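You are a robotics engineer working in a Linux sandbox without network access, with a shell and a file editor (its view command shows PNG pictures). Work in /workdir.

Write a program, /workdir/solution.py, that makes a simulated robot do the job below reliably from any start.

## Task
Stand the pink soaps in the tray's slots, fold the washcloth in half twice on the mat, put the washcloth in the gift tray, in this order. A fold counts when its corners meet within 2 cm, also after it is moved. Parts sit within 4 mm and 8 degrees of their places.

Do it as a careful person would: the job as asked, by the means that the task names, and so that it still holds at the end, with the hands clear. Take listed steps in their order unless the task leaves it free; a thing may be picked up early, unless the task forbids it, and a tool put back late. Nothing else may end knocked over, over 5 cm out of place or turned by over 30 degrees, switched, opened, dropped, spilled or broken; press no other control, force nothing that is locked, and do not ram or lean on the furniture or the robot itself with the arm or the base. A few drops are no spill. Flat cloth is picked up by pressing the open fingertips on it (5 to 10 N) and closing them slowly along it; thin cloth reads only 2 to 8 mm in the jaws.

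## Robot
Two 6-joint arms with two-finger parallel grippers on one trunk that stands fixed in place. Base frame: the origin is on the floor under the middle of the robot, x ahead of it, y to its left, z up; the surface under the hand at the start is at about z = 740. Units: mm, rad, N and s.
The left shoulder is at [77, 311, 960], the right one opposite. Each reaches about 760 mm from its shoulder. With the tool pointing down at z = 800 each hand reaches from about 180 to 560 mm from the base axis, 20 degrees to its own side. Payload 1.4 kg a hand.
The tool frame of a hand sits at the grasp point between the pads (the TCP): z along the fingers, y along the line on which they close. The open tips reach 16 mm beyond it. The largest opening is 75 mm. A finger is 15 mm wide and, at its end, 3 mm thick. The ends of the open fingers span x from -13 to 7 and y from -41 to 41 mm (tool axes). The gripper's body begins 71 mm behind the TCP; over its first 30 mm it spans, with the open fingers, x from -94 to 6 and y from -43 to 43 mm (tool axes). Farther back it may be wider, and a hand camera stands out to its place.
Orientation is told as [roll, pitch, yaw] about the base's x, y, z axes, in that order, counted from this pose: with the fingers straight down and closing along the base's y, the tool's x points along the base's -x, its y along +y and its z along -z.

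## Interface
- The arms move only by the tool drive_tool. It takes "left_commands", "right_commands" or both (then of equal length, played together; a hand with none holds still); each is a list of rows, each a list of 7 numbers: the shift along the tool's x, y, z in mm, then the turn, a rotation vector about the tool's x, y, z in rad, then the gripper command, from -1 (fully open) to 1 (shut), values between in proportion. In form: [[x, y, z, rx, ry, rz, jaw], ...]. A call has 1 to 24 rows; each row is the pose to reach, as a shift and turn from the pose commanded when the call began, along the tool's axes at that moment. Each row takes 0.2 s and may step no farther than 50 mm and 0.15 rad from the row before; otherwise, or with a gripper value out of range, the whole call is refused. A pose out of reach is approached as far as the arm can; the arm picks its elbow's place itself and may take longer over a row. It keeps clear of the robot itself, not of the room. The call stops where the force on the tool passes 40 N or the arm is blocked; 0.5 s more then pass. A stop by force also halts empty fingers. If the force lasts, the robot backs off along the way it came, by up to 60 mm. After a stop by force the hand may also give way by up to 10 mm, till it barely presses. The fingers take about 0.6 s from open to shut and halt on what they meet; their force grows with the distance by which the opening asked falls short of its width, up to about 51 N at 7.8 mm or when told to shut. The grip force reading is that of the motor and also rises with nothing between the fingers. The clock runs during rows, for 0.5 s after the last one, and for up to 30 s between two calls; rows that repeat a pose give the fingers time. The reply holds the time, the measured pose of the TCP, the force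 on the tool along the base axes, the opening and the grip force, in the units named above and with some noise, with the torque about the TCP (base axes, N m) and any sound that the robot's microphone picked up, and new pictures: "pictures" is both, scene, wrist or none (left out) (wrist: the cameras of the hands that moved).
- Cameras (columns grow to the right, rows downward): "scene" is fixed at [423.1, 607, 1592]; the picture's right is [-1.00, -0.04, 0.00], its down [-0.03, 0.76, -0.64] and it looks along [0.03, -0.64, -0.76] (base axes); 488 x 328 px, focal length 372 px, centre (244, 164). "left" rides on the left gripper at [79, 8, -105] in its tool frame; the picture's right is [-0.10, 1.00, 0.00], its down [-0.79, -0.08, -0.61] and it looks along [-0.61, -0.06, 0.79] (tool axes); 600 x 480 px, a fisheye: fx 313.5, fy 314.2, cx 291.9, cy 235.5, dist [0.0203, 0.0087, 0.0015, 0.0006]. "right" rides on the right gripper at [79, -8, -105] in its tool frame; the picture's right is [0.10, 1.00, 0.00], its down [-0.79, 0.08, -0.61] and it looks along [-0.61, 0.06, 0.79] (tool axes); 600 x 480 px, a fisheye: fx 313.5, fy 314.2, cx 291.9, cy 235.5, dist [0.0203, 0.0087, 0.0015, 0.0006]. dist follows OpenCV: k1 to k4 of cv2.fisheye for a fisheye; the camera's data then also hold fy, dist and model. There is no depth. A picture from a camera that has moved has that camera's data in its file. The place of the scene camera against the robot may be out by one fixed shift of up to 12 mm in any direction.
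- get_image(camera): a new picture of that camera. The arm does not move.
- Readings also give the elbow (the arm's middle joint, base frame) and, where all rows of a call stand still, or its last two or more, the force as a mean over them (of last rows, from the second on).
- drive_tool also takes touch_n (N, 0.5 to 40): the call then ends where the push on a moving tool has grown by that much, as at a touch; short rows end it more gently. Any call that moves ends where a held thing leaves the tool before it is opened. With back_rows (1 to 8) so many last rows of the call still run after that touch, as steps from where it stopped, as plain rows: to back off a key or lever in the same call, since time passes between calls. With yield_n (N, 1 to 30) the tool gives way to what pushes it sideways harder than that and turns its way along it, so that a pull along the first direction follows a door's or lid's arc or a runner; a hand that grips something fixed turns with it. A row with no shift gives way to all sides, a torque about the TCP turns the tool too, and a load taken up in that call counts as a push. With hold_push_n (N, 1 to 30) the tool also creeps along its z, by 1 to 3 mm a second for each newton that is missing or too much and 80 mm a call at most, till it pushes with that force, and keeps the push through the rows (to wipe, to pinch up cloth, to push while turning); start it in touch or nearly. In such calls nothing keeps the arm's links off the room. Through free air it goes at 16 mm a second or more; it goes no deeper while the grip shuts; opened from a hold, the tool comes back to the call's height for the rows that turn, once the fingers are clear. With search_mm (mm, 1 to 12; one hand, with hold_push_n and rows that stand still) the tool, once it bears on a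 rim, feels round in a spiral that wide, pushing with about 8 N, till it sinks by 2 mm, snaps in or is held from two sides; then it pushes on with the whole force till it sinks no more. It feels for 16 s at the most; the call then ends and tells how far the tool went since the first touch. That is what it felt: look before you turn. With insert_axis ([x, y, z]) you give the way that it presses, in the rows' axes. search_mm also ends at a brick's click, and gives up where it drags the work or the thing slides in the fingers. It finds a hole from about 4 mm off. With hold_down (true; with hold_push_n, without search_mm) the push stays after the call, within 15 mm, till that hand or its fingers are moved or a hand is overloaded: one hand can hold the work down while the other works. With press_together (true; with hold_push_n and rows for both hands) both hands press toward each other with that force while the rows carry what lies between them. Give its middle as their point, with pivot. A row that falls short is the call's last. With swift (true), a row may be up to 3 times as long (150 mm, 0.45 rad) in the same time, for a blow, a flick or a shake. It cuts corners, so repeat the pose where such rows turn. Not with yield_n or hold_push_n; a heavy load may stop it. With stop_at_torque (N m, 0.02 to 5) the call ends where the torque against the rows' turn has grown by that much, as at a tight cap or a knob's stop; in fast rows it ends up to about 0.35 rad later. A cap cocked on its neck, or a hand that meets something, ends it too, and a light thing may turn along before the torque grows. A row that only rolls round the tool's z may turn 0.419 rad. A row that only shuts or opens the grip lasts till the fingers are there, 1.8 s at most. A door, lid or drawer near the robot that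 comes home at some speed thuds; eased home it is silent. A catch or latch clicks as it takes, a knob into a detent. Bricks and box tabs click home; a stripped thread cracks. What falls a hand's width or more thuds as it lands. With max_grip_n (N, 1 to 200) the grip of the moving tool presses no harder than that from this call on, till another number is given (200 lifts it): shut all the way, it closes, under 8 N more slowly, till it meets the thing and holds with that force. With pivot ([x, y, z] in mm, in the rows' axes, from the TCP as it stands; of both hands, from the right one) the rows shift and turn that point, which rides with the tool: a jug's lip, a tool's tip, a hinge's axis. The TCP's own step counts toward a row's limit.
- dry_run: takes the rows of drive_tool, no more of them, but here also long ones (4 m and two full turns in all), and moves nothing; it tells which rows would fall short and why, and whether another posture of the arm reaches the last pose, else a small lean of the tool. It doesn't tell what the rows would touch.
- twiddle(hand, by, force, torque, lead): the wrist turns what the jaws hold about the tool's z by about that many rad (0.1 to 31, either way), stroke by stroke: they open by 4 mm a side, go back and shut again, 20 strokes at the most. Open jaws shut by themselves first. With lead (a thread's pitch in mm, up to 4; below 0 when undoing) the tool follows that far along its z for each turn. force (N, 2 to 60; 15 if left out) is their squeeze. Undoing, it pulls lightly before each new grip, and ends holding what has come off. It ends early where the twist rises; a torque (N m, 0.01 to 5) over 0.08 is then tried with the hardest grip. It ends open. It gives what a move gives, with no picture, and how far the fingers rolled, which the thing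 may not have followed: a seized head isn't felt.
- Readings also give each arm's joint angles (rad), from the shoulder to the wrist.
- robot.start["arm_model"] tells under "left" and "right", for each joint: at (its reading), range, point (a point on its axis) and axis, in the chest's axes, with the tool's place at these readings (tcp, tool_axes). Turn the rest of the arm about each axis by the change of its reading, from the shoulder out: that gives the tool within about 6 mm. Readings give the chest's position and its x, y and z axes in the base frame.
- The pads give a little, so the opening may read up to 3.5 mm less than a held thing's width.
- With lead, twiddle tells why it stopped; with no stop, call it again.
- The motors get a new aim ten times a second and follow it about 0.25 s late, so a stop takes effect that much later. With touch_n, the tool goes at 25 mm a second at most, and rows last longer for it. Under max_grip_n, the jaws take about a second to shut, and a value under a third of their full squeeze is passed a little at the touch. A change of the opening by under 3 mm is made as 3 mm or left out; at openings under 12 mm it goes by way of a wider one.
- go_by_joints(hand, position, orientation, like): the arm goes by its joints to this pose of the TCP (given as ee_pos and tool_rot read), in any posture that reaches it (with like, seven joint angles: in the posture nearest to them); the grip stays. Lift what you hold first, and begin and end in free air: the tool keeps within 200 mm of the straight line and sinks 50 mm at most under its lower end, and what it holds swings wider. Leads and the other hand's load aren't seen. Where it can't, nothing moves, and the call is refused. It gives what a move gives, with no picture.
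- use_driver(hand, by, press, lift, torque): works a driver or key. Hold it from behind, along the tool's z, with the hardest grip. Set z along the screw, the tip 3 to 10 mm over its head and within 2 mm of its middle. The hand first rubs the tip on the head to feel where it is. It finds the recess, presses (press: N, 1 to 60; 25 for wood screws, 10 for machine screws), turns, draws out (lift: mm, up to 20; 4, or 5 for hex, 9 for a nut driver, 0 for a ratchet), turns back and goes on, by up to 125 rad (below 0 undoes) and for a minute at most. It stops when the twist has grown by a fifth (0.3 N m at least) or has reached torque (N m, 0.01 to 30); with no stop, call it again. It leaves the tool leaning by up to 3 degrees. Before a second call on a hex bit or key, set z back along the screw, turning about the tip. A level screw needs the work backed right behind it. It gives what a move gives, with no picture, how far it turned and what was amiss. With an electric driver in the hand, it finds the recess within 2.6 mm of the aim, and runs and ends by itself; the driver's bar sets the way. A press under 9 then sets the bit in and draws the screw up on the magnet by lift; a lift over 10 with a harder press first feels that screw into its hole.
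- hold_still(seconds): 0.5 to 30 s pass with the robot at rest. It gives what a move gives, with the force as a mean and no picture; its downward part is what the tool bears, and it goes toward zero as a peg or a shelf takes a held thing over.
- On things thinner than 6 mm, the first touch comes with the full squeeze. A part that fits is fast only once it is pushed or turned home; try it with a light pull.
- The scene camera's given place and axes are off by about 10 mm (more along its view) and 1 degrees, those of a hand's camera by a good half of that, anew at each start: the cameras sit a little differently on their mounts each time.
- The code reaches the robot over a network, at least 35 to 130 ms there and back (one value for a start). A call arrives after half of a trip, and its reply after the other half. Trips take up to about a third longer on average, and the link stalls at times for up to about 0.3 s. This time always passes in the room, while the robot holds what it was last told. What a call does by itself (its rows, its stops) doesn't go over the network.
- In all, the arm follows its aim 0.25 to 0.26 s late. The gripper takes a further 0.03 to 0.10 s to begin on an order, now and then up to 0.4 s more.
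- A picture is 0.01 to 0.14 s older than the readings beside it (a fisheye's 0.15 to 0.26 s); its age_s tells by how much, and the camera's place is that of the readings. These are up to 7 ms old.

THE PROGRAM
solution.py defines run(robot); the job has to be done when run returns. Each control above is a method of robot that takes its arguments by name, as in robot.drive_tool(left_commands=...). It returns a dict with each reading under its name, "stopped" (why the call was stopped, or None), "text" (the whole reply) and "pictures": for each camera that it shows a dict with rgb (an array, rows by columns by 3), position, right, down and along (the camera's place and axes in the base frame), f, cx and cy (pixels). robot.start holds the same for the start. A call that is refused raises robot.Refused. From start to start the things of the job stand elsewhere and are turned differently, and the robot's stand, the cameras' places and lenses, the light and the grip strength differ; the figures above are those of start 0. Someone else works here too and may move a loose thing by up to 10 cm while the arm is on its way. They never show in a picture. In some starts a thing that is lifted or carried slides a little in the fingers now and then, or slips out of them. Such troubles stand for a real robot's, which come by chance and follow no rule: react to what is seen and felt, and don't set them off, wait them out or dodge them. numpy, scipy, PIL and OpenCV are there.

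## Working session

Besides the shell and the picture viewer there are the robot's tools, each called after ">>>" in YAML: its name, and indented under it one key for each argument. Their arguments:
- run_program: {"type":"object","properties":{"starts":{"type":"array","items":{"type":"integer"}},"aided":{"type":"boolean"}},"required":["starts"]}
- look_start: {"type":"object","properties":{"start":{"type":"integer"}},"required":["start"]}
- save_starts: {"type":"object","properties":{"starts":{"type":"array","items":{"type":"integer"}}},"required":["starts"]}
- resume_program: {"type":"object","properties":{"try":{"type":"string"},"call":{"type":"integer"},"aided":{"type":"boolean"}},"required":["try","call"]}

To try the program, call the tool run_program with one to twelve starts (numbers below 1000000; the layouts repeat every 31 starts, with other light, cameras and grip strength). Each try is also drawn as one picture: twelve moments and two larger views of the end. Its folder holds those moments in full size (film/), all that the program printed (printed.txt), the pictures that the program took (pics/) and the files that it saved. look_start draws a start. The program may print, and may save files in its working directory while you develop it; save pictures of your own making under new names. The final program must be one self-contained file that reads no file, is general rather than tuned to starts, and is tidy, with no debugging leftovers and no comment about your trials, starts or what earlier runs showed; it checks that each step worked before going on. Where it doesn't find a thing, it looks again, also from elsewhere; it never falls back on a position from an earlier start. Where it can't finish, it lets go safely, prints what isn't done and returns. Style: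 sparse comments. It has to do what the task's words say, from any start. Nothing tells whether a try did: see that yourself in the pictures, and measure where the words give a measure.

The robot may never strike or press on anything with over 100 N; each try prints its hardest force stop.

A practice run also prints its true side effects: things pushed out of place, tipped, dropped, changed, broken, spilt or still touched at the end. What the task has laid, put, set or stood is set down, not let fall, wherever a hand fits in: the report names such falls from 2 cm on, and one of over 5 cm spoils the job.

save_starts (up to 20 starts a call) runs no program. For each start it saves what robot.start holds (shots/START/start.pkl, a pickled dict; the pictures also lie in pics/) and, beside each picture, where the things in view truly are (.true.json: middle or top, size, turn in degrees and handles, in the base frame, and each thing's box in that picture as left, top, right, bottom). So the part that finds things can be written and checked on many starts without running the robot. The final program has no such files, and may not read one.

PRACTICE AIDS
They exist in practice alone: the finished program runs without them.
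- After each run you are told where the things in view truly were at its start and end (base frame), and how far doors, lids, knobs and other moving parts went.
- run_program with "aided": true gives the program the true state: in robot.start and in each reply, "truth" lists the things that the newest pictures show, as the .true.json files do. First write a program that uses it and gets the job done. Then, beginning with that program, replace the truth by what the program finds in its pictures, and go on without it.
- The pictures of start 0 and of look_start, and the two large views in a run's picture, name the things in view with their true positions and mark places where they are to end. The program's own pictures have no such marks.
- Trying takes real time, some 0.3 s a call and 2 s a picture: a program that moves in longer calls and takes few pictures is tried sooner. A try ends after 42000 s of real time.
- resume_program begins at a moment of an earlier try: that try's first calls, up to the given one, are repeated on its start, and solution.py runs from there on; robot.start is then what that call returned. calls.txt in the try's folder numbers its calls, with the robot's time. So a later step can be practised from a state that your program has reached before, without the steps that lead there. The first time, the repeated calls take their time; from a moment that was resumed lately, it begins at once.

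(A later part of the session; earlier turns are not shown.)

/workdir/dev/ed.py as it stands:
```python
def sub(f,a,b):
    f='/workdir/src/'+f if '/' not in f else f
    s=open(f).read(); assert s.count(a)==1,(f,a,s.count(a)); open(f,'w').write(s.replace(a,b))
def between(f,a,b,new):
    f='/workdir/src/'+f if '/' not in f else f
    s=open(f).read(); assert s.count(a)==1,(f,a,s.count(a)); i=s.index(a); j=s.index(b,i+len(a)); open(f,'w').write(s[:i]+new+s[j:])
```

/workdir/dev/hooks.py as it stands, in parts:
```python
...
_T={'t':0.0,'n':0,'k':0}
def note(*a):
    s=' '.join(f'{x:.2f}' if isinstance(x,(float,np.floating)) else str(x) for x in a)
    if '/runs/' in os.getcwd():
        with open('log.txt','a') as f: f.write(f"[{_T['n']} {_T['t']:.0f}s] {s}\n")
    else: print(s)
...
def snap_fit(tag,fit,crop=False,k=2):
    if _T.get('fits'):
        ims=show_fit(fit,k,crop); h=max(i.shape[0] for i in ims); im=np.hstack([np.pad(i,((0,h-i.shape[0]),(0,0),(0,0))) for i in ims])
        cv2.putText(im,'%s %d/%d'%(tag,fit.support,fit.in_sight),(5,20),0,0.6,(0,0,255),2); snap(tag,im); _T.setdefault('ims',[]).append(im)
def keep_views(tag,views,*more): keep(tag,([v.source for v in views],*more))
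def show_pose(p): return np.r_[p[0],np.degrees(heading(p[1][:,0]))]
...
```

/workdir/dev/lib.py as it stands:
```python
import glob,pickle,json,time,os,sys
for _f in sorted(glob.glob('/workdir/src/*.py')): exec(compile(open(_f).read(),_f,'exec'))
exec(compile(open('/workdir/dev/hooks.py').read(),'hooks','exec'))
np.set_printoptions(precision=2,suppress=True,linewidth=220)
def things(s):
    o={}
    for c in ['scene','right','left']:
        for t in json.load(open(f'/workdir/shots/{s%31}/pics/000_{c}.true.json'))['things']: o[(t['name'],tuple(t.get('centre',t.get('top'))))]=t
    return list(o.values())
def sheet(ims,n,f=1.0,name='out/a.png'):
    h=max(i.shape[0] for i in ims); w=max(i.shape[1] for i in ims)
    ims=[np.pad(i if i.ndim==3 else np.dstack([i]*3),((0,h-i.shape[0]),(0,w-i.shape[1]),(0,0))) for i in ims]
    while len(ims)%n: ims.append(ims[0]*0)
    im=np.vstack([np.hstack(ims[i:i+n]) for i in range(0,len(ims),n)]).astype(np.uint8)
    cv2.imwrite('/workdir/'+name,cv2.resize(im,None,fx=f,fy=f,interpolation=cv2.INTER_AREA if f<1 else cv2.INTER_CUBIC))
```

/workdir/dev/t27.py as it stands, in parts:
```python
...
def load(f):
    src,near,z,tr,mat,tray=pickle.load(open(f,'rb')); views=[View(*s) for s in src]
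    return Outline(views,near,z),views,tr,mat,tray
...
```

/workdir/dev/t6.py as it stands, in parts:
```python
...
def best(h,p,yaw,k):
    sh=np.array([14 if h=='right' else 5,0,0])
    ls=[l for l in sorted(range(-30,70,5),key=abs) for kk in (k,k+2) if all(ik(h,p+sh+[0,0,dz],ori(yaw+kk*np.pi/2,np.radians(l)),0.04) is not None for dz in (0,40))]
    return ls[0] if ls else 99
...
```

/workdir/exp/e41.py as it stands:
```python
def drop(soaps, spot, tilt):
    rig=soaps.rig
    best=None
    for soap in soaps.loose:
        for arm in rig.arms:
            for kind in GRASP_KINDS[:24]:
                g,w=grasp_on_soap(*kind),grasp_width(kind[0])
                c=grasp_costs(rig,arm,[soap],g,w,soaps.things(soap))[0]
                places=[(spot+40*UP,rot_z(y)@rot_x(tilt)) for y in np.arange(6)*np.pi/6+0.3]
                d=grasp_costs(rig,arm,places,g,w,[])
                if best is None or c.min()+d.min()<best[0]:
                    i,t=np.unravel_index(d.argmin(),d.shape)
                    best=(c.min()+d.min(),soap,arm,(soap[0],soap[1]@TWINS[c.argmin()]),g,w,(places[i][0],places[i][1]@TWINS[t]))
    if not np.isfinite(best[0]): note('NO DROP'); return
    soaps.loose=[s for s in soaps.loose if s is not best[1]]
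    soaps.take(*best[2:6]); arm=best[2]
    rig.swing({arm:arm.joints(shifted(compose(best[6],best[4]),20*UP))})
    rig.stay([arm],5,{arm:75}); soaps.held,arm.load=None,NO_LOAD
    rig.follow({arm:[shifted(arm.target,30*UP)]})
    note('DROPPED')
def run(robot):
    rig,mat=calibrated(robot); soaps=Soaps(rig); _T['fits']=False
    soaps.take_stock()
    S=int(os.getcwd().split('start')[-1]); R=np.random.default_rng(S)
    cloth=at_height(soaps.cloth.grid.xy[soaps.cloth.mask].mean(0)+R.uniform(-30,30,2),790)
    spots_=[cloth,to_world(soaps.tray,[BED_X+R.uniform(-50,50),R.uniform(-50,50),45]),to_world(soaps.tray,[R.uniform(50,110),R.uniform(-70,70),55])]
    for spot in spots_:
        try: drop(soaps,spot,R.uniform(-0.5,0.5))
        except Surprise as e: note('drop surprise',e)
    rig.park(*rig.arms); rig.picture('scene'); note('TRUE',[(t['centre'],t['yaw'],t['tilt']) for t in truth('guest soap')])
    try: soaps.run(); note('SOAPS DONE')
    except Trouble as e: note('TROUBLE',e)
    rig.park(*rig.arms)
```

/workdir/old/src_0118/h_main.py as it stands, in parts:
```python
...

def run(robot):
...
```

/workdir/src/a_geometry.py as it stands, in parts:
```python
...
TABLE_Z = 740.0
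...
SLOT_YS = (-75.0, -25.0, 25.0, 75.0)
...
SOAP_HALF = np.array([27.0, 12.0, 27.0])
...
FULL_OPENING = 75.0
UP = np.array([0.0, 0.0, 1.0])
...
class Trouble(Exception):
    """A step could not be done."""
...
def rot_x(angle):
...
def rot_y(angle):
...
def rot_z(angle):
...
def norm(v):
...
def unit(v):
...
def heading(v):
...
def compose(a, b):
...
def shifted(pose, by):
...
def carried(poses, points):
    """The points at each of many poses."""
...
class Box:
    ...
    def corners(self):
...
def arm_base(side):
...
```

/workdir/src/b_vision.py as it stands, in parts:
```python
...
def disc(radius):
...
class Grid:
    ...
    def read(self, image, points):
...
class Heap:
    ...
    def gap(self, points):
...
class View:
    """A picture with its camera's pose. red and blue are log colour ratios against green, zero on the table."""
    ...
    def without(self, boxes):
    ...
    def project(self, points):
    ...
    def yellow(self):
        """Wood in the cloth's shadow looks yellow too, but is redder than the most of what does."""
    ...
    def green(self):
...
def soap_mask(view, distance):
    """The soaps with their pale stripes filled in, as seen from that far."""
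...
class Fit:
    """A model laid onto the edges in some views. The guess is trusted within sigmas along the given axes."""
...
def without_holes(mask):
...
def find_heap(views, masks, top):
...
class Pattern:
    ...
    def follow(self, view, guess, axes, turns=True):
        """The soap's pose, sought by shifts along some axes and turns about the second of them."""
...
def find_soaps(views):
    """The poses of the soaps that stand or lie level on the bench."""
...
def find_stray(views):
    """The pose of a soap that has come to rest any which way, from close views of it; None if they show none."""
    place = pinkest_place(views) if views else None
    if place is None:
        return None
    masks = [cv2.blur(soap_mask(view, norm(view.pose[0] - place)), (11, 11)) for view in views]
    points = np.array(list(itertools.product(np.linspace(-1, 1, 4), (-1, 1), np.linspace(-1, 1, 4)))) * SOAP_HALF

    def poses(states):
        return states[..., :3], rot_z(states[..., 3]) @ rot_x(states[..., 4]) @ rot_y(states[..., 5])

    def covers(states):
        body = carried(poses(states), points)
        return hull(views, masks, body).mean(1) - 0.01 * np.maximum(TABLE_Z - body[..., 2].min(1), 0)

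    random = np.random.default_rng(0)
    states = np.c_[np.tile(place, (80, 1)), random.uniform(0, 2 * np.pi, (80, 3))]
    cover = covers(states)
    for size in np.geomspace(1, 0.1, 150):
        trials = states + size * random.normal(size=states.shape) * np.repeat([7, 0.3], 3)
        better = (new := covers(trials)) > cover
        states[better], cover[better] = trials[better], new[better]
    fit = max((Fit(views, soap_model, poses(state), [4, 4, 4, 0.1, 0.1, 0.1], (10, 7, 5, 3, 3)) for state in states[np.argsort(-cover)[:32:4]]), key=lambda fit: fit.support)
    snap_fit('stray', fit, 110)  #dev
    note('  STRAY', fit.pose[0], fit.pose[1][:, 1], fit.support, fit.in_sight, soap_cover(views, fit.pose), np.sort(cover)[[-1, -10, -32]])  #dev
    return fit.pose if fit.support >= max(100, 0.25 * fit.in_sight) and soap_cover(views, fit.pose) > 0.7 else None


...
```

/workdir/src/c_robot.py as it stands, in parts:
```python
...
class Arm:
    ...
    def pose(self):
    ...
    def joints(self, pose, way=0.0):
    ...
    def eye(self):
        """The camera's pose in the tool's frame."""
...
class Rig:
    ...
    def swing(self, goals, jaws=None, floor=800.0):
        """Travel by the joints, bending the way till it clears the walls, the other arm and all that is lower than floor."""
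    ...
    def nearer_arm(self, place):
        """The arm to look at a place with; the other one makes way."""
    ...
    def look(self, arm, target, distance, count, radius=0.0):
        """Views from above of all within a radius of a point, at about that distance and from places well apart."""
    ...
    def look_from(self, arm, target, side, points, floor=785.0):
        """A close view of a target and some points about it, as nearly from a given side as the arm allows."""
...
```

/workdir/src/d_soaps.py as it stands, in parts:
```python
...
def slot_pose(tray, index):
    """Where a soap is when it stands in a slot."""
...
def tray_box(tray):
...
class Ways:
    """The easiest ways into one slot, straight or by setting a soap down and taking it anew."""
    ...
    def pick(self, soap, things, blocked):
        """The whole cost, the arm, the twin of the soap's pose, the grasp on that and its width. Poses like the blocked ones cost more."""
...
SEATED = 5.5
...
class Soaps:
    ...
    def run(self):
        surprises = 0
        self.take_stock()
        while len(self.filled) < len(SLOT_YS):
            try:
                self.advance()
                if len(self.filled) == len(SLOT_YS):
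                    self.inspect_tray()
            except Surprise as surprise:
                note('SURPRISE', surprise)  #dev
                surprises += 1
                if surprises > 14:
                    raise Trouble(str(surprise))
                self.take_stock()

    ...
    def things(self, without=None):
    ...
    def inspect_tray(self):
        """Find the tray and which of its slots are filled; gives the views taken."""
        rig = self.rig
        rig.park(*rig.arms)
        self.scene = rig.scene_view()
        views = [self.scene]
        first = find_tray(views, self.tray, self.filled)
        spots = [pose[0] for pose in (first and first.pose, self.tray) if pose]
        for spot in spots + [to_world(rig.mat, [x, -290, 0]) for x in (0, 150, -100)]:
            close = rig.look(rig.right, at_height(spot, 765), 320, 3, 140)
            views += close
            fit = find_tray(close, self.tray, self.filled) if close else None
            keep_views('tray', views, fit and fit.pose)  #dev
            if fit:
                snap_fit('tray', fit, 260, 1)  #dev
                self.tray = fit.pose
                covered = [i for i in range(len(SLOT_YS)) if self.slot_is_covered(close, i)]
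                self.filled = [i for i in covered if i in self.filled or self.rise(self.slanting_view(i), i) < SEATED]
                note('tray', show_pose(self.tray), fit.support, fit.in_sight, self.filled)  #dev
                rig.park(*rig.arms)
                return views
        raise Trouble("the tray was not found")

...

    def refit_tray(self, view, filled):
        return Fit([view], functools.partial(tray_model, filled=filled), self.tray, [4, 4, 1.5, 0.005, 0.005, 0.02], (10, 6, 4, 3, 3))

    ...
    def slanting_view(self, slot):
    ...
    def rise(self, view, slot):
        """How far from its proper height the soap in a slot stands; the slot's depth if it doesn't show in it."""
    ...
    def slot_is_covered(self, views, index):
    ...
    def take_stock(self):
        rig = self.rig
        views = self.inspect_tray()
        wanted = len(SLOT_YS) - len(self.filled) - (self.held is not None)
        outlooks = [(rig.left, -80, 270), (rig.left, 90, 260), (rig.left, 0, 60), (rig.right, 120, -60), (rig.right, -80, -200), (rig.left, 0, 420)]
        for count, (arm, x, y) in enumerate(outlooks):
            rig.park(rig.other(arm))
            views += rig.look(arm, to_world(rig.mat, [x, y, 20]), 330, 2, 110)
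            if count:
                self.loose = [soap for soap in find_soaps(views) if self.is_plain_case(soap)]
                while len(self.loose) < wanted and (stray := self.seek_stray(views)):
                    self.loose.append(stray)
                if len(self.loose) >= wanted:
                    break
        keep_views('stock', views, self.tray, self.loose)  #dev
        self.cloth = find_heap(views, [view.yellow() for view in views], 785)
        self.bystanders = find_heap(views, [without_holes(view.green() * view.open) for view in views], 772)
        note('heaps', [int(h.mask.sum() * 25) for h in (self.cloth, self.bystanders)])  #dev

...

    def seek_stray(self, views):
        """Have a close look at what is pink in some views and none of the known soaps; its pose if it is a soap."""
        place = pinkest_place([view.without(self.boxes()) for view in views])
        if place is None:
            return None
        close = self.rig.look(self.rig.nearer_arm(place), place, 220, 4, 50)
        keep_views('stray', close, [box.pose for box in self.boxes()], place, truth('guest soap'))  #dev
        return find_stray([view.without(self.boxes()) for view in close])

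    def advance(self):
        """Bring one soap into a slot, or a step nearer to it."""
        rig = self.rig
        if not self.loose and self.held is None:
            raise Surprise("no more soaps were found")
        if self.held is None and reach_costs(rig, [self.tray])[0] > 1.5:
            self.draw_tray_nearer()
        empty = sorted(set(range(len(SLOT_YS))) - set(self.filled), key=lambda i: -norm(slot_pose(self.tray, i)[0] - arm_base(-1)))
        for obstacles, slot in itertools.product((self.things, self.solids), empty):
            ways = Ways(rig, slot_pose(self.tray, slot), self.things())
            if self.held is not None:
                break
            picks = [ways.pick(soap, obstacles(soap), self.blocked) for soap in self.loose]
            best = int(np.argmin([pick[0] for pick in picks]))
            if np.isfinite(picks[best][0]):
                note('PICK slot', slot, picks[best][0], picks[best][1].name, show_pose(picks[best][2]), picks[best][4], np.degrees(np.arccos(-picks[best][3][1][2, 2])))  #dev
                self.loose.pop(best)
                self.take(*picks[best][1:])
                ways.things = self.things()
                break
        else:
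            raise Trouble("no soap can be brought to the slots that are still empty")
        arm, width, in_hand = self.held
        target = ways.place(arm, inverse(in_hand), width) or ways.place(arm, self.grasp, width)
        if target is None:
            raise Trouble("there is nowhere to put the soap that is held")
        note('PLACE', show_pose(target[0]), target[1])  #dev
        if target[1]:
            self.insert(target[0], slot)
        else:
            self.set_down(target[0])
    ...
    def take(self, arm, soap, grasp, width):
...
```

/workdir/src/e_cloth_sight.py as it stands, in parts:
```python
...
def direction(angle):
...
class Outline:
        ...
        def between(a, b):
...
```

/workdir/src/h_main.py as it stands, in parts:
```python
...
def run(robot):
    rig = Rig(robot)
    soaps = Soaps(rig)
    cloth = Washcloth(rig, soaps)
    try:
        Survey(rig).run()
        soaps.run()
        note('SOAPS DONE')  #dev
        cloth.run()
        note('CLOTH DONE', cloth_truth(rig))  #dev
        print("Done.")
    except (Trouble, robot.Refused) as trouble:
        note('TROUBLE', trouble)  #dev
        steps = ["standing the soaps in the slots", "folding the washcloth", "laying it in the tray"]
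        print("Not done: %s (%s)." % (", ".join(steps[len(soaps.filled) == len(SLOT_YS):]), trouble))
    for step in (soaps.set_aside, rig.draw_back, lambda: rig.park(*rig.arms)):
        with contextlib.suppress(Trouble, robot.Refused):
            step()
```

```bash
cd /workdir; cat > /tmp/e.py <<'EOF'
exec(open('dev/ed.py').read())
v='b_vision.py'
between(v,'''    masks = [cv2.blur(soap_mask(view, norm(view.pose[0] - place)), (11, 11))''','''    snap_fit('stray\'''','''    compass, corners = direction(np.arange(24) * np.pi / 12).T, Box((np.zeros(3), np.eye(3)), SOAP_HALF - 1).corners()
    blots = []
    for view in views:
        distance = norm(view.pose[0] - place)
        pixels = np.argwhere(cv2.morphologyEx(soap_mask(view, distance) * view.open, cv2.MORPH_OPEN, disc(2)) > 0.5)[:, ::-1]
        pixels = pixels[norm(pixels - view.project(place)) < 52 * view.focal[0] / distance]
        blots += [(view, (pixels @ compass).max(0), distance / view.focal[0])] if len(pixels) else []

    def poses(states):
        return states[..., :3], rot_z(states[..., 3]) @ rot_x(states[..., 4]) @ rot_y(states[..., 5])

    def misfits(states):
        """A soap has to hold all the pink, but may stand out where it is hidden."""
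        body = carried(poses(states), corners)
        beyond = np.array([((view.project(body) @ compass).max(1) - extent) * scale for view, extent, scale in blots])
        return np.maximum(-beyond, 2 * np.log1p(np.abs(beyond) / 2)).mean((0, 2)) + 0.3 * np.maximum(TABLE_Z - body[..., 2].min(1), 0)

    random = np.random.default_rng(0)
    states = np.c_[np.tile(place, (100, 1)), random.uniform(0, 2 * np.pi, (100, 3))]
    misfit = misfits(states)
    for size in np.geomspace(1.5, 0.03, 400):
        trials = states + size * random.normal(size=states.shape) * np.repeat([7, 0.3], 3)
        better = (new := misfits(trials)) < misfit
        states[better], misfit[better] = trials[better], new[better]
    fits = [Fit(views, soap_model, poses(state), [3, 3, 3, 0.08, 0.08, 0.08], (7, 5, 3, 3)) for state in states[np.argsort(misfit)[:16:4]]]
    fit = max(fits, key=lambda fit: fit.support)
''')
sub(v,'np.sort(cover)[[-1, -10, -32]]','np.sort(misfit)[[0, 12, 50]]')
sub('e_cloth_sight.py','''def direction(angle):
    return np.stack([np.cos(angle), np.sin(angle)], -1)


''','')
sub('a_geometry.py','''def at_height(''','''def direction(angle):
    return np.stack([np.cos(angle), np.sin(angle)], -1)


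def at_height(''')
f='d_soaps.py'
sub(f,'''        close = self.rig.look(self.rig.nearer_arm(place), place, 220, 4, 50)
''','''        arm, around, close = self.rig.nearer_arm(place), Box((place, np.eye(3)), [42, 42, 30]).corners(), []
        for bearing in heading(arm_base(arm.side) - place) + np.arange(4) * np.pi / 2:
            with contextlib.suppress(Surprise):
                close.append(self.rig.look_from(arm, place, unit(at_height(direction(bearing), 1.2)), around, 815))
''')
sub('c_robot.py','''0.04 * norm(q[fine] - arm.q))]}, {arm: FULL_OPENING}, floor)''','''0.04 * norm(q[fine] - arm.q))]}, arm.empty_opening(), floor)''')
sub('c_robot.py','''{} if len(arm.load) else {arm: FULL_OPENING})''','''arm.empty_opening())''')
sub('c_robot.py','''    def mount(self):''','''    def empty_opening(self):
        return {} if len(self.load) else {self: FULL_OPENING}

    def mount(self):''')
EOF
python3 /tmp/e.py; cat > dev/t78.py <<'EOF'
exec(open('/workdir/dev/lib.py').read())
_T['fits']=True
note0=note
for f in sys.argv[1:]:
    src,boxes,place,T=pickle.load(open(f,'rb'))
    views=[View(*s).without([Box(b,SOAP_HALF) for b in boxes]) for s in src]
    t0=time.time(); note=lambda *a:None if 'pinkest' in a[0] else note0(*a)
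    p=find_stray(views)
    T=[t for t in T if 'centre' in t]
    if T: t=min(T,key=lambda t:norm(t['centre']-place)); print('     true',t['centre'],t['yaw'],t['tilt'],'' if p is None else (p[0]-t['centre']).round(1),'%.1fs'%(time.time()-t0))
sheet(_T['ims'],2,0.5)
EOF
python3 dev/t78.py $(ls runs/076_start0/*stray* | head -2) $(ls runs/076_start12/*stray* | head -2) $(ls runs/076_start21/*stray* | head -4)  $(ls runs/076_start3/*stray* | head -4)
```

```text
  STRAY [ 445.52 -298.83  759.84] [-0.01  0.01  1.  ] 570 806 1.00 [0.61 0.64 0.73]
     true [450.0, -297.0, 758.0] -146.0 90 [-4.5 -1.8  1.8] 1.0s
     true [450.0, -297.0, 758.0] -146.0 90  0.1s
  STRAY [ 429.7  -199.23  778.22] [-1.    0.04  0.  ] 592 778 1.00 [1.1  1.26 2.27]
     true [498.0, -325.0, 798.0] -45.0 0 [-68.3 125.8 -19.8] 0.9s
  STRAY [ 495.3  -327.03  800.72] [0.71 0.71 0.01] 554 774 0.91 [1.37 1.39 2.68]
     true [498.0, -325.0, 798.0] -45.0 0 [-2.7 -2.   2.7] 0.8s
  STRAY [ 396.44 -667.32  787.53] [-0.07  0.19  0.98] 478 806 1.00 [0.9  0.96 1.04]
     true [404.0, -661.0, 783.0] 99.0 90 [-7.6 -6.3  4.5] 0.8s
  STRAY [ 493.31 -268.7   764.5 ] [-0.2  -0.   -0.98] 450 856 0.95 [1.34 1.37 1.48]
     true [500.0, -264.0, 761.0] -53.0 101 [-6.7 -4.7  3.5] 0.8s
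  STRAY [ 422.53 -666.06  774.67] [-0.75 -0.13 -0.65] 149 316 0.69 [2.53 2.56 2.73]
     true [254.0, -599.0, 773.0] -163.0 0  0.8s
  STRAY [ 396.89 -667.12  787.2 ] [-0.07 -0.03 -1.  ] 605 856 1.00 [0.76 0.8  0.85]
     true [404.0, -661.0, 783.0] 99.0 90 [-7.1 -6.1  4.2] 0.9s
  STRAY [ 540.07 -354.39  762.15] [0.05 0.01 1.  ] 442 856 1.00 [1.2  1.23 1.32]
     true [545.0, -350.0, 758.0] 12.0 90 [-4.9 -4.4  4.2] 0.8s
  STRAY [ 539.84 -270.73  762.67] [-0.03 -0.01  1.  ] 610 856 1.00 [1.3  1.34 1.43]
     true [544.0, -268.0, 759.0] 14.0 90 [-4.2 -2.7  3.7] 0.8s
  STRAY [402.72  -6.17 764.12] [-0.04  0.23 -0.97] 474 856 0.99 [1.09 1.11 1.18]
     true [409.0, -4.0, 764.0] 141.0 77 [-6.3 -2.2  0.1] 0.8s
  STRAY [ 540.46 -353.64  762.08] [ 0.01  0.15 -0.99] 320 806 0.99 [3.32 3.35 3.56]
     true [545.0, -350.0, 758.0] 12.0 90 [-4.5 -3.6  4.1] 0.8s
```

```bash
cd /workdir; python3 - <<'EOF'
s=open('exp/e41.py').read()
s=s.replace("R.uniform(-30,30,2),790)","R.uniform(-30,30,2),752)").replace("    rig.swing({arm:arm.joints(shifted(compose(best[6],best[4]),20*UP))})\n","    rig.swing({arm:arm.joints(shifted(compose(best[6],best[4]),60*UP))}); rig.follow({arm:[shifted(compose(best[6],best[4]),10*UP)]})\n").replace("rig.follow({arm:[shifted(arm.target,30*UP)]})","rig.follow({arm:[shifted(arm.target,60*UP)]})")
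open('exp/e41.py','w').write(s)
EOF
sed -i 's/if surprises > 14:/if surprises > 6:/' src/d_soaps.py; python3 dev/build.py exp/e41.py; sed -i 's/if surprises > 6:/if surprises > 14:/' src/d_soaps.py
```

```text
(no output)
```

>>> run_program:
  starts: [3,21]
  aided: true

```text
start 3: the program ran to its end; ended at 537 s after 274 calls; force stops 0; side effects: none; picture: runs/077_start3/film.png
truly, at the start (base frame, mm): gift tray middle [546.0, -293.0, 756.0], turned 122.0 degrees; guest soap middle [399.0, 190.0, 767.0], turned -114.0 degrees; guest soap middle [522.0, 168.0, 767.0], turned 6.0 degrees; guest soap middle [677.0, 191.0, 767.0], turned -10.0 degrees; guest soap middle [602.0, 160.0, 767.0], turned 48.0 degrees; washcloth middle [441.0, -27.0, 760.0], its own corners [[454.0, -25.0, 745.0], [529.0, -109.0, 745.0], [321.0, -20.0, 745.0], [446.0, 112.0, 746.0]], 40% lying open; mat top [488.0, -40.0, 742.0], turned -90.0 degrees; gift tray top [564.0, -321.0, 746.0], turned 122.0 degrees; brown mailer right front ear middle [369.0, 433.0, 741.0], turned to -0.0 degrees (shut 90.0, open 0.0); brown mailer front wall middle [368.0, 540.0, 741.0], turned to 0.0 degrees (shut 90.0, open 0.0); brown mailer right outer wall middle [447.0, 424.0, 741.0], turned to -0.0 degrees (shut 90.0, open 0.0); brown mailer right wall top middle [447.0, 393.0, 741.0], turned to -0.0 degrees (shut 90.0, open 0.0); brown mailer middle [447.0, 540.0, 741.0], turned -90.0 degrees; brown mailer right inner wall middle [447.0, 363.0, 741.0], turned to -0.0 degrees (shut 90.0, open 0.0); brown mailer left front ear middle [369.0, 647.0, 741.0], turned to -0.0 degrees (shut 90.0, open 0.0); banded soap bar middle [448.0, 270.0, 755.0], turned -4.0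 degrees
truly, at the end (base frame, mm): gift tray middle [546.0, -293.0, 756.0], turned 122.0 degrees; guest soap middle [559.0, -173.0, 774.0], turned 122.0 degrees; guest soap middle [432.0, -253.0, 774.0], turned 90.0 degrees; guest soap middle [475.0, -227.0, 774.0], turned 90.0 degrees; guest soap middle [517.0, -199.0, 774.0], turned -58.0 degrees; washcloth middle [441.0, -27.0, 760.0], its own corners [[454.0, -25.0, 745.0], [529.0, -109.0, 745.0], [321.0, -20.0, 745.0], [446.0, 112.0, 746.0]], 40% lying open; mat top [488.0, -40.0, 742.0], turned -90.0 degrees; gift tray top [564.0, -321.0, 746.0], turned 122.0 degrees; brown mailer right front ear middle [369.0, 433.0, 741.0], turned to -0.0 degrees (shut 90.0, open 0.0); brown mailer front wall middle [368.0, 540.0, 741.0], turned to 0.0 degrees (shut 90.0, open 0.0); brown mailer right wall top middle [447.0, 393.0, 741.0], turned to -0.0 degrees (shut 90.0, open 0.0); brown mailer right inner wall middle [447.0, 363.0, 741.0], turned to -0.0 degrees (shut 90.0, open 0.0); brown mailer right outer wall middle [447.0, 424.0, 741.0], turned to -0.0 degrees (shut 90.0, open 0.0); banded soap bar middle [448.0, 270.0, 755.0], turned -4.0 degrees; brown mailer middle [447.0, 540.0, 741.0], turned -90.0 degrees; brown mailer right back ear middle [525.0, 433.0, 741.0], turned to 0.0 degrees (shut 90.0, open 0.0)
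truly, parts that move: brown mailer right front ear turns from 90 (shut) to 0 (open) degrees: -0 at the start, -0 to -0 on the way, -0 at the end; brown mailer front wall turns from 90 (shut) to 0 (open) degrees: 0 at the start, 0 to 0 on the way, 0 at the end; brown mailer right outer wall turns from 90 (shut) to 0 (open) degrees: -0 at the start, -0 to -0 on the way, -0 at the end; brown mailer right wall top turns from 90 (shut) to 0 (open) degrees: -0 at the start, -0 to -0 on the way, -0 at the end; brown mailer right inner wall turns from 90 (shut) to 0 (open) degrees: -0 at the start, -0 to -0 on the way, -0 at the end; brown mailer left front ear turns from 90 (shut) to 0 (open) degrees: -0 at the start, -0 to -0 on the way, -0 at the end; brown mailer right back ear turns from 90 (shut) to 0 (open) degrees: 0 at the start, 0 to 0 on the way, 0 at the end; brown mailer right lid wing turns from 90 (shut) to 0 (open) degrees: 0 at the start, 0 to 0 on the way, 0 at the end

start 21: the program ran to its end; ended at 637 s after 310 calls; force stops 0; side effects: gift soap2 is still touched; picture: runs/077_start21/film.png
truly, at the start (base frame, mm): gift tray middle [303.0, -593.0, 756.0], turned -82.0 degrees; guest soap middle [545.0, -11.0, 767.0], turned -123.0 degrees; guest soap middle [542.0, -143.0, 767.0], turned 89.0 degrees; guest soap middle [602.0, -184.0, 767.0], turned -179.0 degrees; guest soap middle [692.0, -275.0, 767.0], turned -47.0 degrees; washcloth middle [415.0, -320.0, 762.0], its own corners [[443.0, -331.0, 745.0], [418.0, -439.0, 746.0], [325.0, -235.0, 745.0], [519.0, -226.0, 746.0]], 41% lying open; mat top [423.0, -338.0, 742.0], turned -135.0 degrees; gift tray top [298.0, -559.0, 746.0], turned -82.0 degrees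; banded soap bar middle [614.0, -91.0, 755.0], turned -49.0 degrees
truly, at the end (base frame, mm): gift tray middle [284.0, -476.0, 757.0], turned -145.0 degrees; guest soap middle [245.0, -591.0, 788.0], turned 38.0 degrees; guest soap middle [392.0, -302.0, 761.0], turned -58.0 degrees; guest soap middle [269.0, -325.0, 981.0], turned 177.0 degrees; guest soap middle [171.0, -389.0, 752.0], turned 50.0 degrees; washcloth middle [417.0, -319.0, 759.0], its own corners [[443.0, -332.0, 744.0], [433.0, -432.0, 752.0], [323.0, -234.0, 745.0], [519.0, -226.0, 746.0]], 41% lying open; mat top [423.0, -338.0, 742.0], turned -135.0 degrees; gift tray top [312.0, -456.0, 747.0], turned -145.0 degrees
truly, parts that move: brown mailer right inner wall turns from 90 (shut) to 0 (open) degrees: -0 at the start, -0 to -0 on the way, -0 at the end; brown mailer right wall top turns from 90 (shut) to 0 (open) degrees: -0 at the start, -0 to -0 on the way, -0 at the end; brown mailer right outer wall turns from 90 (shut) to 0 (open) degrees: -0 at the start, -0 to -0 on the way, -0 at the end; brown mailer front wall turns from 90 (shut) to 0 (open) degrees: 0 at the start, 0 to 0 on the way, 0 at the end; brown mailer right front ear turns from 90 (shut) to 0 (open) degrees: -0 at the start, -0 to -0 on the way, -0 at the end; brown mailer right back ear turns from 90 (shut) to 0 (open) degrees: 0 at the start, 0 to 0 on the way, 0 at the end; brown mailer right lid wing turns from 90 (shut) to 0 (open) degrees: 0 at the start, 0 to 0 on the way, 0 at the end; brown mailer back wall turns from 90 (shut) to 0 (open) degrees: -0 at the start, -0 to -0 on the way, -0 at the end
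```

```bash
cd /workdir; grep -v "settle\|pattern\|slot cover\|heaps\|pinkest" runs/077_start21/log.txt | cut -c1-175 | sed -n 12,75p
```

```text
[51 97s] in hand [-1.75 -0.14  1.14 -0.24 -0.   -0.17] 74
[52 100s]   ! ['stopped in row 5 (right hand): the held thing left the tool; the commanded pose is now the measured one']
[53 101s] drop surprise a soap slipped out of the fingers
[55 104s] hover [-0.8   1.2  -0.22  0.02  0.01  0.86] 139 214 0.96
[58 110s] gripped 23.40 [1.22 0.26 1.72 0.26 0.13 0.15]
[59 110s] in hand [-0.49 -0.11  1.68 -0.18 -0.09 -0.26] 100
[64 122s] DROPPED
[66 125s] TRUE [([366.0, -687.0, 783.0], 142.0, 90), ([392.0, -302.0, 761.0], -58.0, 92), ([597.0, -185.0, 767.0], -178.0, 0), ([692.0, -275.0, 767.0], -47.0, 0)]
[76 143s]   rise 2 [ 0.29 -0.03 12.89 -0.19  1.4  -0.86] [(np.float64(12.9), 31, 102), (np.float64(13.0), 31, 102), (np.float64(31.7), 7, 102)]
[76 143s] tray [ 296.54 -599.12  743.35  -82.1 ] 712 1020 []
[85 160s]   soap [ 592.79 -190.47  767.69] 0.78 True 725 1284 0.97
[85 160s]   soap [ 687.79 -281.98  768.07] 133.44 True 640 1127 0.96
[94 181s]   STRAY [ 358.48 -692.88  784.64] [ 0.02 -0.02 -1.  ] 468 856 0.99 [1.06 1.07 1.07]
[103 200s]   STRAY [ 383.76 -306.22  761.29] [ 0.09 -0.07 -0.99] 445 856 0.93 [1.32 1.33 1.36]
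[103 200s] PICK slot 3 2.12 right [ 687.79 -281.98  768.07  -46.56] 54.00 50.00
[105 209s] hover [-1.77  0.43  0.2   0.01 -0.03  0.19] 92 170 0.93
[108 214s] gripped 53.60 [0.73 0.18 0.46 0.01 0.01 0.19]
[109 214s] in hand [ 0.4  -1.9   0.52  0.01  0.06 -0.12] 80
[110 216s] PLACE [ 383.39 -681.94  776.26  -82.1 ] True
[112 220s] tray seen [-2.03 -2.68 -0.39 -0.02 -0.05  0.49] 34 127
[119 231s] tray seen [-0.99 -0.15 -0.07 -0.    0.01 -0.03] 3 126
[119 231s] SURPRISE the tray is no longer where it was
[129 249s]   rise 2 [-1.17  0.62  6.48 -0.31 -0.45 -0.45] [(np.float64(6.5), 11, 48), (np.float64(18.4), 7, 48), (np.float64(18.6), 6, 48)]
[129 249s] tray [ 287.88 -576.97  742.26  -94.57] 409 596 []
[138 265s]   soap [ 591.47 -189.95  767.9 ] 3.22 True 582 1194 0.97
[138 265s]   soap [ 381.49 -313.06  755.24] 116.69 False 463 1227 0.88
[147 286s]   STRAY [ 324.3  -673.39  784.84] [ 0.04 -0.06  1.  ] 289 628 0.98 [1.79 1.8  1.82]
[147 286s] PLACE [ 355.28 -676.33  774.98  -94.57] True
[149 294s] tray seen [-0.48  1.69  0.39  0.02  0.03 -0.18] 40 121
[154 303s] entering [-1.08 -0.55 23.96] [-2.3  0.7  6.8]
[157 306s] tray seen [-0.01  1.25  0.11 -0.   -0.01  0.18] 4 128
[157 306s] SURPRISE the tray is no longer where it was
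[168 330s]   rise 3 [0. 0. 0. 0. 0. 0.] [(np.float64(0.0), 0, 7), (np.float64(12.5), 0, 0), (np.float64(25.0), 0, 0)]
[168 330s] tray [ 284.84 -550.42  743.01 -109.22] 368 636 []
[177 344s]   soap [ 591.26 -189.1   768.12] 0.11 True 740 1210 0.99
[177 344s]   soap [ 383.83 -311.26  756.55] 23.76 False 407 1129 0.83
[186 362s]   STRAY [ 301.61 -659.2   783.95] [0.   0.15 0.99] 218 444 0.76 [2.19 2.2  2.21]
[186 362s] PLACE [ 324.72 -664.1   774.18 -109.22] True
[188 371s] tray seen [-0.86 -1.17  1.65  0.09 -0.12  0.46] 48 132
[195 382s] tray seen [-6.82  0.11 -0.18 -0.   -0.02 -1.14] 14 130
[195 382s] SURPRISE the tray is no longer where it was
[206 408s]   rise 2 [ 0.32 -0.11  5.44  0.05 -0.48  0.64] [(np.float64(5.4), 31, 102), (np.float64(9.5), 26, 102), (np.float64(25.4), 22, 102)]
[206 408s] tray [ 286.82 -533.    742.65 -118.  ] 423 704 [2]
[215 425s]   soap [ 591.52 -188.63  769.04] 1.51 True 636 1284 0.96
[215 425s]   soap [ 382.21 -315.26  753.76] 23.42 False 454 1252 0.80
[215 425s] PLACE [ 308.74 -651.24  774.67 -118.  ] True
[217 433s] tray seen [0.16 0.95 0.44 0.02 0.02 0.2 ] 44 96
[224 443s] tray seen [-5.06  0.29  0.42  0.02  0.03  0.25] 7 94
[224 443s] SURPRISE the tray is no longer where it was
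[233 465s] tray [ 296.08 -508.58  743.41 -133.03] 399 759 [2]
[234 469s]   ! ['heard: thud', 'stopped in row 16 (right hand): the held thing left the tool; the commanded pose is now the measured one']
[242 481s]   soap [ 592.17 -190.4   767.51] 1.40 True 778 1284 0.97
[242 481s]   soap [ 385.07 -308.8   758.64] 119.27 False 776 1576 0.89
[242 481s] PLACE [ 286.63 -628.63  774.79 -133.03] True
[244 490s] SURPRISE a soap slipped out of the fingers
[253 510s] tray [ 296.17 -508.32  743.44 -133.08] 426 906 [2]
[262 531s]   soap [ 591.56 -189.43  767.4 ] 0.37 True 710 1389 0.97
[262 531s]   soap [ 169.27 -402.96  751.24] 147.46 False 407 813 0.88
[262 531s]   soap [ 384.14 -309.9   754.71] 29.81 False 346 802 0.86
[262 531s]   soap [ 258.18 -627.26  767.69] -21.86 True 307 849 0.94
[262 531s] PICK slot 3 0.30 right [ 591.56 -189.43  767.4     0.37] 24.00 20.00
[265 543s] hover [ 2.94  0.67  0.15 -0.03  0.01  0.68] 115 214 0.97
[269 551s] gripped 23.80 [0.07 1.78 0.84 0.4  0.04 0.15]
[270 551s] in hand [-2.32  1.08 -0.44 -0.38  0.06 -0.25] 101
```

View /workdir/runs/077_start21/film.png

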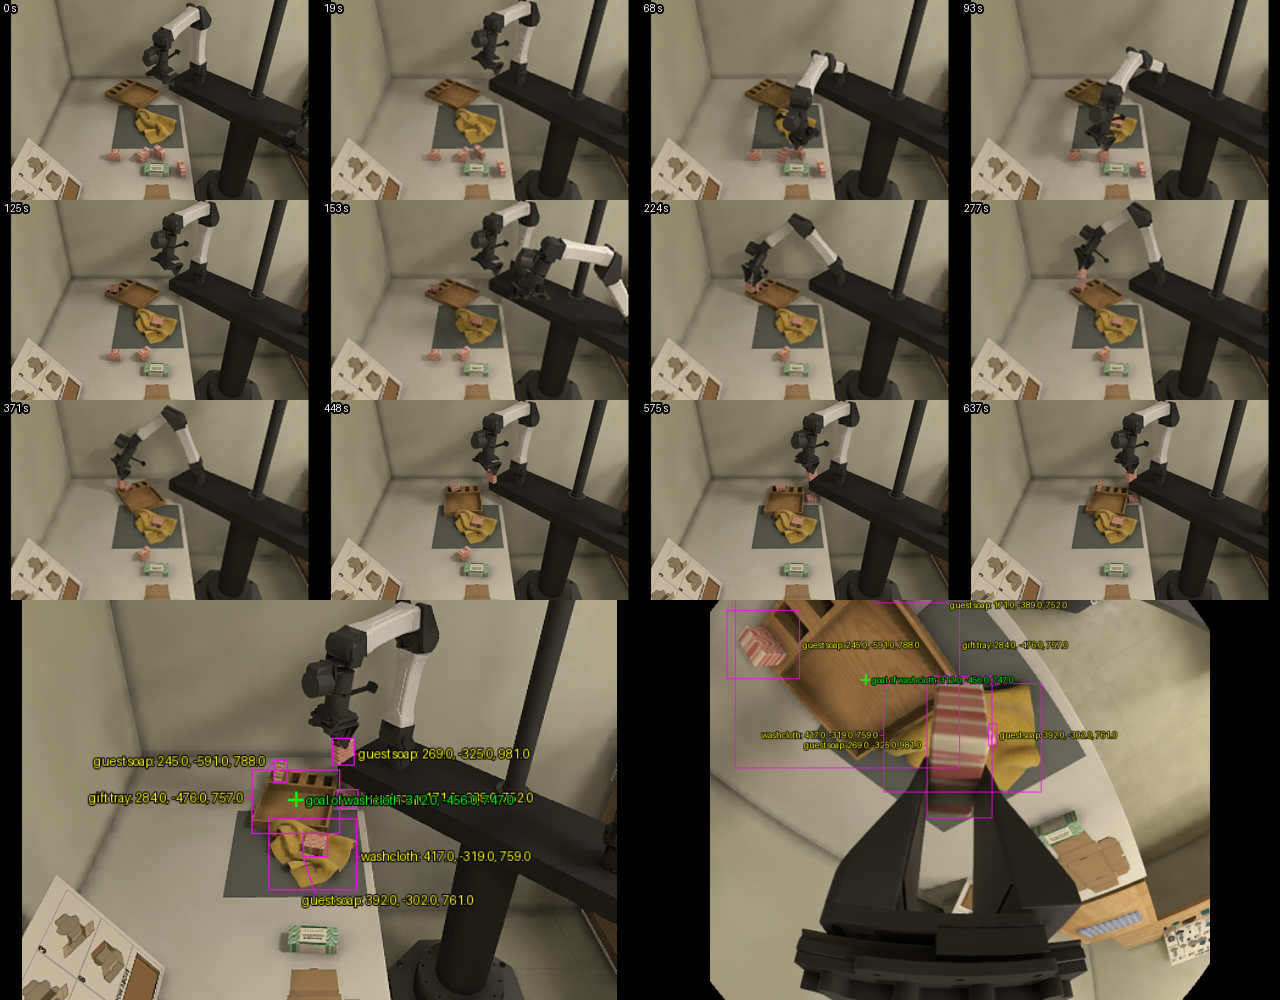

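```bash
cd /workdir; cat > /tmp/e.py <<'EOF'
exec(open('dev/ed.py').read())
f='d_soaps.py'
between(f,'''                covered = [i for i in range(len(SLOT_YS))''','''                note('tray',''','''                self.filled = [i for i in self.filled if self.slot_is_covered(close, i)]
''')
between(f,'''            if count:
                self.loose =''','''    def seek_stray(''','''            if count and self.find_loose(views):
                break
        keep_views('stock', views, self.tray, self.loose)  #dev
        note('heaps', [int(h.mask.sum() * 25) for h in (self.cloth, self.bystanders)])  #dev

    def find_loose(self, views):
        """Find the things on the bench; whether all soaps are accounted for then."""
        self.cloth = find_heap(views, [view.yellow() for view in views], 785)
        self.bystanders = find_heap(views, [without_holes(view.green() * view.open) for view in views], 772)
        self.loose = [soap for soap in find_soaps(views) if self.is_plain_case(soap)]
        while len(self.boxes()) + (self.held is not None) < len(SLOT_YS):
            stray = self.seek_stray(views)
            if stray is None:
                return False
            slots = [i for i in range(len(SLOT_YS)) if norm(stray[0] - slot_pose(self.tray, i)[0]) < 8 and i not in self.filled]
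            if slots and self.rise(self.slanting_view(slots[0]), slots[0]) < SEATED:
                self.filled += slots
            else:
                self.loose.append(stray)
        return True

    def is_on_tray(self, soap):
        return tray_box(self.tray).gap(at_height(soap[0], 750)) < 8

    def is_plain_case(self, soap):
        """Whether a soap seems to rest on the bare bench, at a place where no grasp has failed."""
        return not self.is_on_tray(soap) and self.cloth.gap(at_height(soap[0], 750)) > 30 and all(norm(soap[0] - p) > 40 for p, _ in self.blocked)

''')
sub(f,'''        wanted = len(SLOT_YS) - len(self.filled) - (self.held is not None)
''','')
sub(f,'"""Find the tray and which of its slots are filled; gives the views taken."""','"""Find the tray and see that the filled slots still are; gives the views taken."""')
between(f,'''        for obstacles, slot in itertools.product''','''        else:
            raise Trouble("no soap can''','''        # A soap that has fallen on the tray may bar the slots, so it goes first.
        first = max(filter(self.is_on_tray, self.loose), key=lambda soap: soap[0][2], default=None)
        choice = [first] if first else self.loose
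        for obstacles, slot in itertools.product((self.things, self.solids), empty):
            ways = Ways(rig, slot_pose(self.tray, slot), self.things(first))
            if self.held is not None:
                break
            picks = [ways.pick(soap, obstacles(soap), self.blocked) for soap in choice]
            best = int(np.argmin([pick[0] for pick in picks]))
            if np.isfinite(picks[best][0]):
                note('PICK slot', slot, picks[best][0], picks[best][1].name, show_pose(picks[best][2]), picks[best][4], np.degrees(np.arccos(-picks[best][3][1][2, 2])))  #dev
                self.loose = [soap for soap in self.loose if soap is not choice[best]]
                self.take(*picks[best][1:])
                ways.things = self.things()
                break
''')
EOF
python3 /tmp/e.py; sed -n '/^class Soaps/,/def draw_tray_nearer/p' src/d_soaps.py | grep -v "#dev" | sed -n 1,60p; sed -i 's/if surprises > 14:/if surprises > 6:/' src/d_soaps.py; python3 dev/build.py exp/e41.py; sed -i 's/if surprises > 6:/if surprises > 14:/' src/d_soaps.py
```

```text
class Soaps:
    """Stands the soaps in the tray's slots."""

    def __init__(self, rig):
        self.rig = rig
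        self.tray = self.cloth = self.bystanders = self.scene = None
        self.held = self.grasp = self.pattern = None
        self.filled, self.loose, self.blocked = [], [], []
        self.drawn = np.zeros(4)

    def run(self):
        surprises = 0
        self.take_stock()
        while len(self.filled) < len(SLOT_YS):
            try:
                self.advance()
                if len(self.filled) == len(SLOT_YS):
                    self.inspect_tray()
            except Surprise as surprise:
                surprises += 1
                if surprises > 14:
                    raise Trouble(str(surprise))
                self.take_stock()

    def boxes(self, without=None):
        soaps = [slot_pose(self.tray, i) for i in self.filled] + [soap for soap in self.loose if soap is not without]
        return [Box(soap, SOAP_HALF) for soap in soaps]

    def things(self, without=None):
        return [tray_box(self.tray), self.cloth, self.bystanders, *self.boxes(without)]

    def solids(self, without=None):
        """The things without the cloth, and with the tray hollow."""
        return [*tray_parts(self.tray), self.bystanders, *self.boxes(without)]

    def inspect_tray(self):
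        """Find the tray and see that the filled slots still are; gives the views taken."""
        rig = self.rig
        rig.park(*rig.arms)
        self.scene = rig.scene_view()
        views = [self.scene]
        first = find_tray(views, self.tray, self.filled)
        spots = [pose[0] for pose in (first and first.pose, self.tray) if pose]
        for spot in spots + [to_world(rig.mat, [x, -290, 0]) for x in (0, 150, -100)]:
            close = rig.look(rig.right, at_height(spot, 765), 320, 3, 140)
            views += close
            fit = find_tray(close, self.tray, self.filled) if close else None
            if fit:
                self.tray = fit.pose
                self.filled = [i for i in self.filled if self.slot_is_covered(close, i)]
                rig.park(*rig.arms)
                return views
        raise Trouble("the tray was not found")

    def check_tray(self):
        """Inspect the tray if the scene camera shows wood in other places than it did."""
        views, points = (self.scene, self.rig.scene_view()), Grid(self.tray[0], 220, 4).points(TABLE_Z + TRAY_HEIGHT / 2)
        clear = np.all([view.look_up(view.open * view.lit * (1 - view.yellow()), points) > 0.9 for view in views], axis=0)
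        before, now = (view.look_up(view.wood(), points) for view in views)
        changed = ndimage.binary_opening(clear & (np.abs(now - before) > 0.7), iterations=1)
```

>>> run_program:
  starts: [21,12]
  aided: true

```text
start 21: the program ran to its end; ended at 606 s after 301 calls; force stops 0; side effects: none; picture: runs/078_start21/film.png
truly, at the start (base frame, mm): gift tray middle [303.0, -593.0, 756.0], turned -82.0 degrees; guest soap middle [545.0, -11.0, 767.0], turned -123.0 degrees; guest soap middle [542.0, -143.0, 767.0], turned 89.0 degrees; guest soap middle [602.0, -184.0, 767.0], turned -179.0 degrees; guest soap middle [692.0, -275.0, 767.0], turned -47.0 degrees; washcloth middle [415.0, -320.0, 762.0], its own corners [[443.0, -331.0, 745.0], [418.0, -439.0, 746.0], [325.0, -235.0, 745.0], [519.0, -226.0, 746.0]], 41% lying open; mat top [423.0, -338.0, 742.0], turned -135.0 degrees; gift tray top [298.0, -559.0, 746.0], turned -82.0 degrees; banded soap bar middle [614.0, -91.0, 755.0], turned -49.0 degrees
truly, at the end (base frame, mm): gift tray middle [303.0, -592.0, 757.0], turned -82.0 degrees; guest soap middle [291.0, -689.0, 772.0], turned -82.0 degrees; guest soap middle [242.0, -696.0, 772.0], turned -82.0 degrees; guest soap middle [390.0, -674.0, 772.0], turned 98.0 degrees; guest soap middle [340.0, -682.0, 772.0], turned -82.0 degrees; washcloth middle [415.0, -320.0, 757.0], its own corners [[444.0, -332.0, 745.0], [425.0, -442.0, 745.0], [323.0, -234.0, 745.0], [519.0, -226.0, 746.0]], 45% lying open; mat top [423.0, -338.0, 742.0], turned -135.0 degrees; gift tray top [298.0, -559.0, 747.0], turned -82.0 degrees
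truly, parts that move: brown mailer right inner wall turns from 90 (shut) to 0 (open) degrees: -0 at the start, -0 to -0 on the way, -0 at the end; brown mailer right wall top turns from 90 (shut) to 0 (open) degrees: -0 at the start, -0 to -0 on the way, -0 at the end; brown mailer right outer wall turns from 90 (shut) to 0 (open) degrees: -0 at the start, -0 to -0 on the way, -0 at the end; brown mailer front wall turns from 90 (shut) to 0 (open) degrees: 0 at the start, 0 to 0 on the way, 0 at the end; brown mailer right front ear turns from 90 (shut) to 0 (open) degrees: -0 at the start, -0 to -0 on the way, -0 at the end; brown mailer right back ear turns from 90 (shut) to 0 (open) degrees: 0 at the start, 0 to 0 on the way, 0 at the end; brown mailer right lid wing turns from 90 (shut) to 0 (open) degrees: 0 at the start, 0 to 0 on the way, 0 at the end; brown mailer back wall turns from 90 (shut) to 0 (open) degrees: -0 at the start, -0 to -0 on the way, -0 at the end

start 12: the program ran to its end; ended at 420 s after 207 calls; force stops 0; side effects: none; picture: runs/078_start12/film.png
truly, at the start (base frame, mm): gift tray middle [487.0, -245.0, 756.0], turned -56.0 degrees; guest soap middle [476.0, 225.0, 767.0], turned -62.0 degrees; guest soap middle [287.0, 261.0, 767.0], turned -153.0 degrees; guest soap middle [384.0, 237.0, 767.0], turned 102.0 degrees; guest soap middle [602.0, 255.0, 767.0], turned -176.0 degrees; washcloth middle [353.0, 13.0, 761.0], its own corners [[392.0, 32.0, 745.0], [428.0, -75.0, 745.0], [241.0, 7.0, 744.0], [354.0, 163.0, 746.0]], 37% lying open; mat top [438.0, 10.0, 742.0], turned -90.0 degrees; gift tray top [468.0, -217.0, 747.0], turned -56.0 degrees; banded soap bar middle [398.0, 320.0, 755.0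], turned -4.0 degrees; brown mailer right inner wall middle [397.0, 413.0, 741.0], turned to -0.0 degrees (shut 90.0, open 0.0); brown mailer right wall top middle [397.0, 443.0, 741.0], turned to -0.0 degrees (shut 90.0, open 0.0); brown mailer right front ear middle [319.0, 483.0, 741.0], turned to -0.0 degrees (shut 90.0, open 0.0); brown mailer right outer wall middle [397.0, 474.0, 741.0], turned to -0.0 degrees (shut 90.0, open 0.0)
truly, at the end (base frame, mm): gift tray middle [487.0, -245.0, 757.0], turned -56.0 degrees; guest soap middle [518.0, -337.0, 772.0], turned -57.0 degrees; guest soap middle [476.0, -365.0, 772.0], turned 124.0 degrees; guest soap middle [559.0, -309.0, 772.0], turned 124.0 degrees; guest soap middle [600.0, -281.0, 772.0], turned 124.0 degrees; washcloth middle [352.0, 13.0, 760.0], its own corners [[392.0, 32.0, 745.0], [427.0, -75.0, 745.0], [234.0, -9.0, 743.0], [354.0, 163.0, 746.0]], 39% lying open; mat top [438.0, 10.0, 742.0], turned -90.0 degrees; gift tray top [468.0, -217.0, 747.0], turned -56.0 degrees; brown mailer right front ear middle [319.0, 483.0, 741.0], turned to -0.0 degrees (shut 90.0, open 0.0); banded soap bar middle [398.0, 320.0, 755.0], turned -4.0 degrees; brown mailer right inner wall middle [397.0, 413.0, 741.0], turned to -0.0 degrees (shut 90.0, open 0.0); brown mailer right wall top middle [397.0, 443.0, 741.0], turned to -0.0 degrees (shut 90.0, open 0.0); brown mailer right outer wall middle [397.0, 474.0, 741.0], turned to -0.0 degrees (shut 90.0, open 0.0); brown mailer front wall middle [318.0, 590.0, 741.0], turned to 0.0 degrees (shut 90.0, open 0.0); brown mailer right back ear middle [475.0, 483.0, 741.0], turned to 0.0 degrees (shut 90.0, open 0.0); brown mailer middle [397.0, 590.0, 741.0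], turned -90.0 degrees
truly, parts that move: brown mailer right inner wall turns from 90 (shut) to 0 (open) degrees: -0 at the start, -0 to -0 on the way, -0 at the end; brown mailer right wall top turns from 90 (shut) to 0 (open) degrees: -0 at the start, -0 to -0 on the way, -0 at the end; brown mailer right front ear turns from 90 (shut) to 0 (open) degrees: -0 at the start, -0 to -0 on the way, -0 at the end; brown mailer right outer wall turns from 90 (shut) to 0 (open) degrees: -0 at the start, -0 to -0 on the way, -0 at the end; brown mailer front wall turns from 90 (shut) to 0 (open) degrees: 0 at the start, 0 to 0 on the way, 0 at the end; brown mailer right back ear turns from 90 (shut) to 0 (open) degrees: 0 at the start, 0 to 0 on the way, 0 at the end; brown mailer right lid wing turns from 90 (shut) to 0 (open) degrees: 0 at the start, 0 to 0 on the way, 0 at the end; brown mailer back wall turns from 90 (shut) to 0 (open) degrees: -0 at the start, -0 to -0 on the way, -0 at the end
```

```bash
cd /workdir; cat > /tmp/e.py <<'EOF'
exec(open('dev/ed.py').read())
f='d_soaps.py'
sub(f,'''    def refit_tray(''','''    def recount(self):
        """See that the soaps still stand in their slots."""
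        views = self.rig.look(self.rig.right, at_height(self.tray[0], 765), 320, 3, 140)
        self.filled = [i for i in self.filled if self.slot_is_covered(views, i)]
        if len(self.filled) < len(SLOT_YS):
            raise Trouble("a soap has left its slot")

    def refit_tray(''')
sub('h_main.py','''        print("Done.")''','''        soaps.recount()
        print("Done.")''')
EOF
python3 /tmp/e.py; python3 dev/build.py dev
```

```text
(no output)
```

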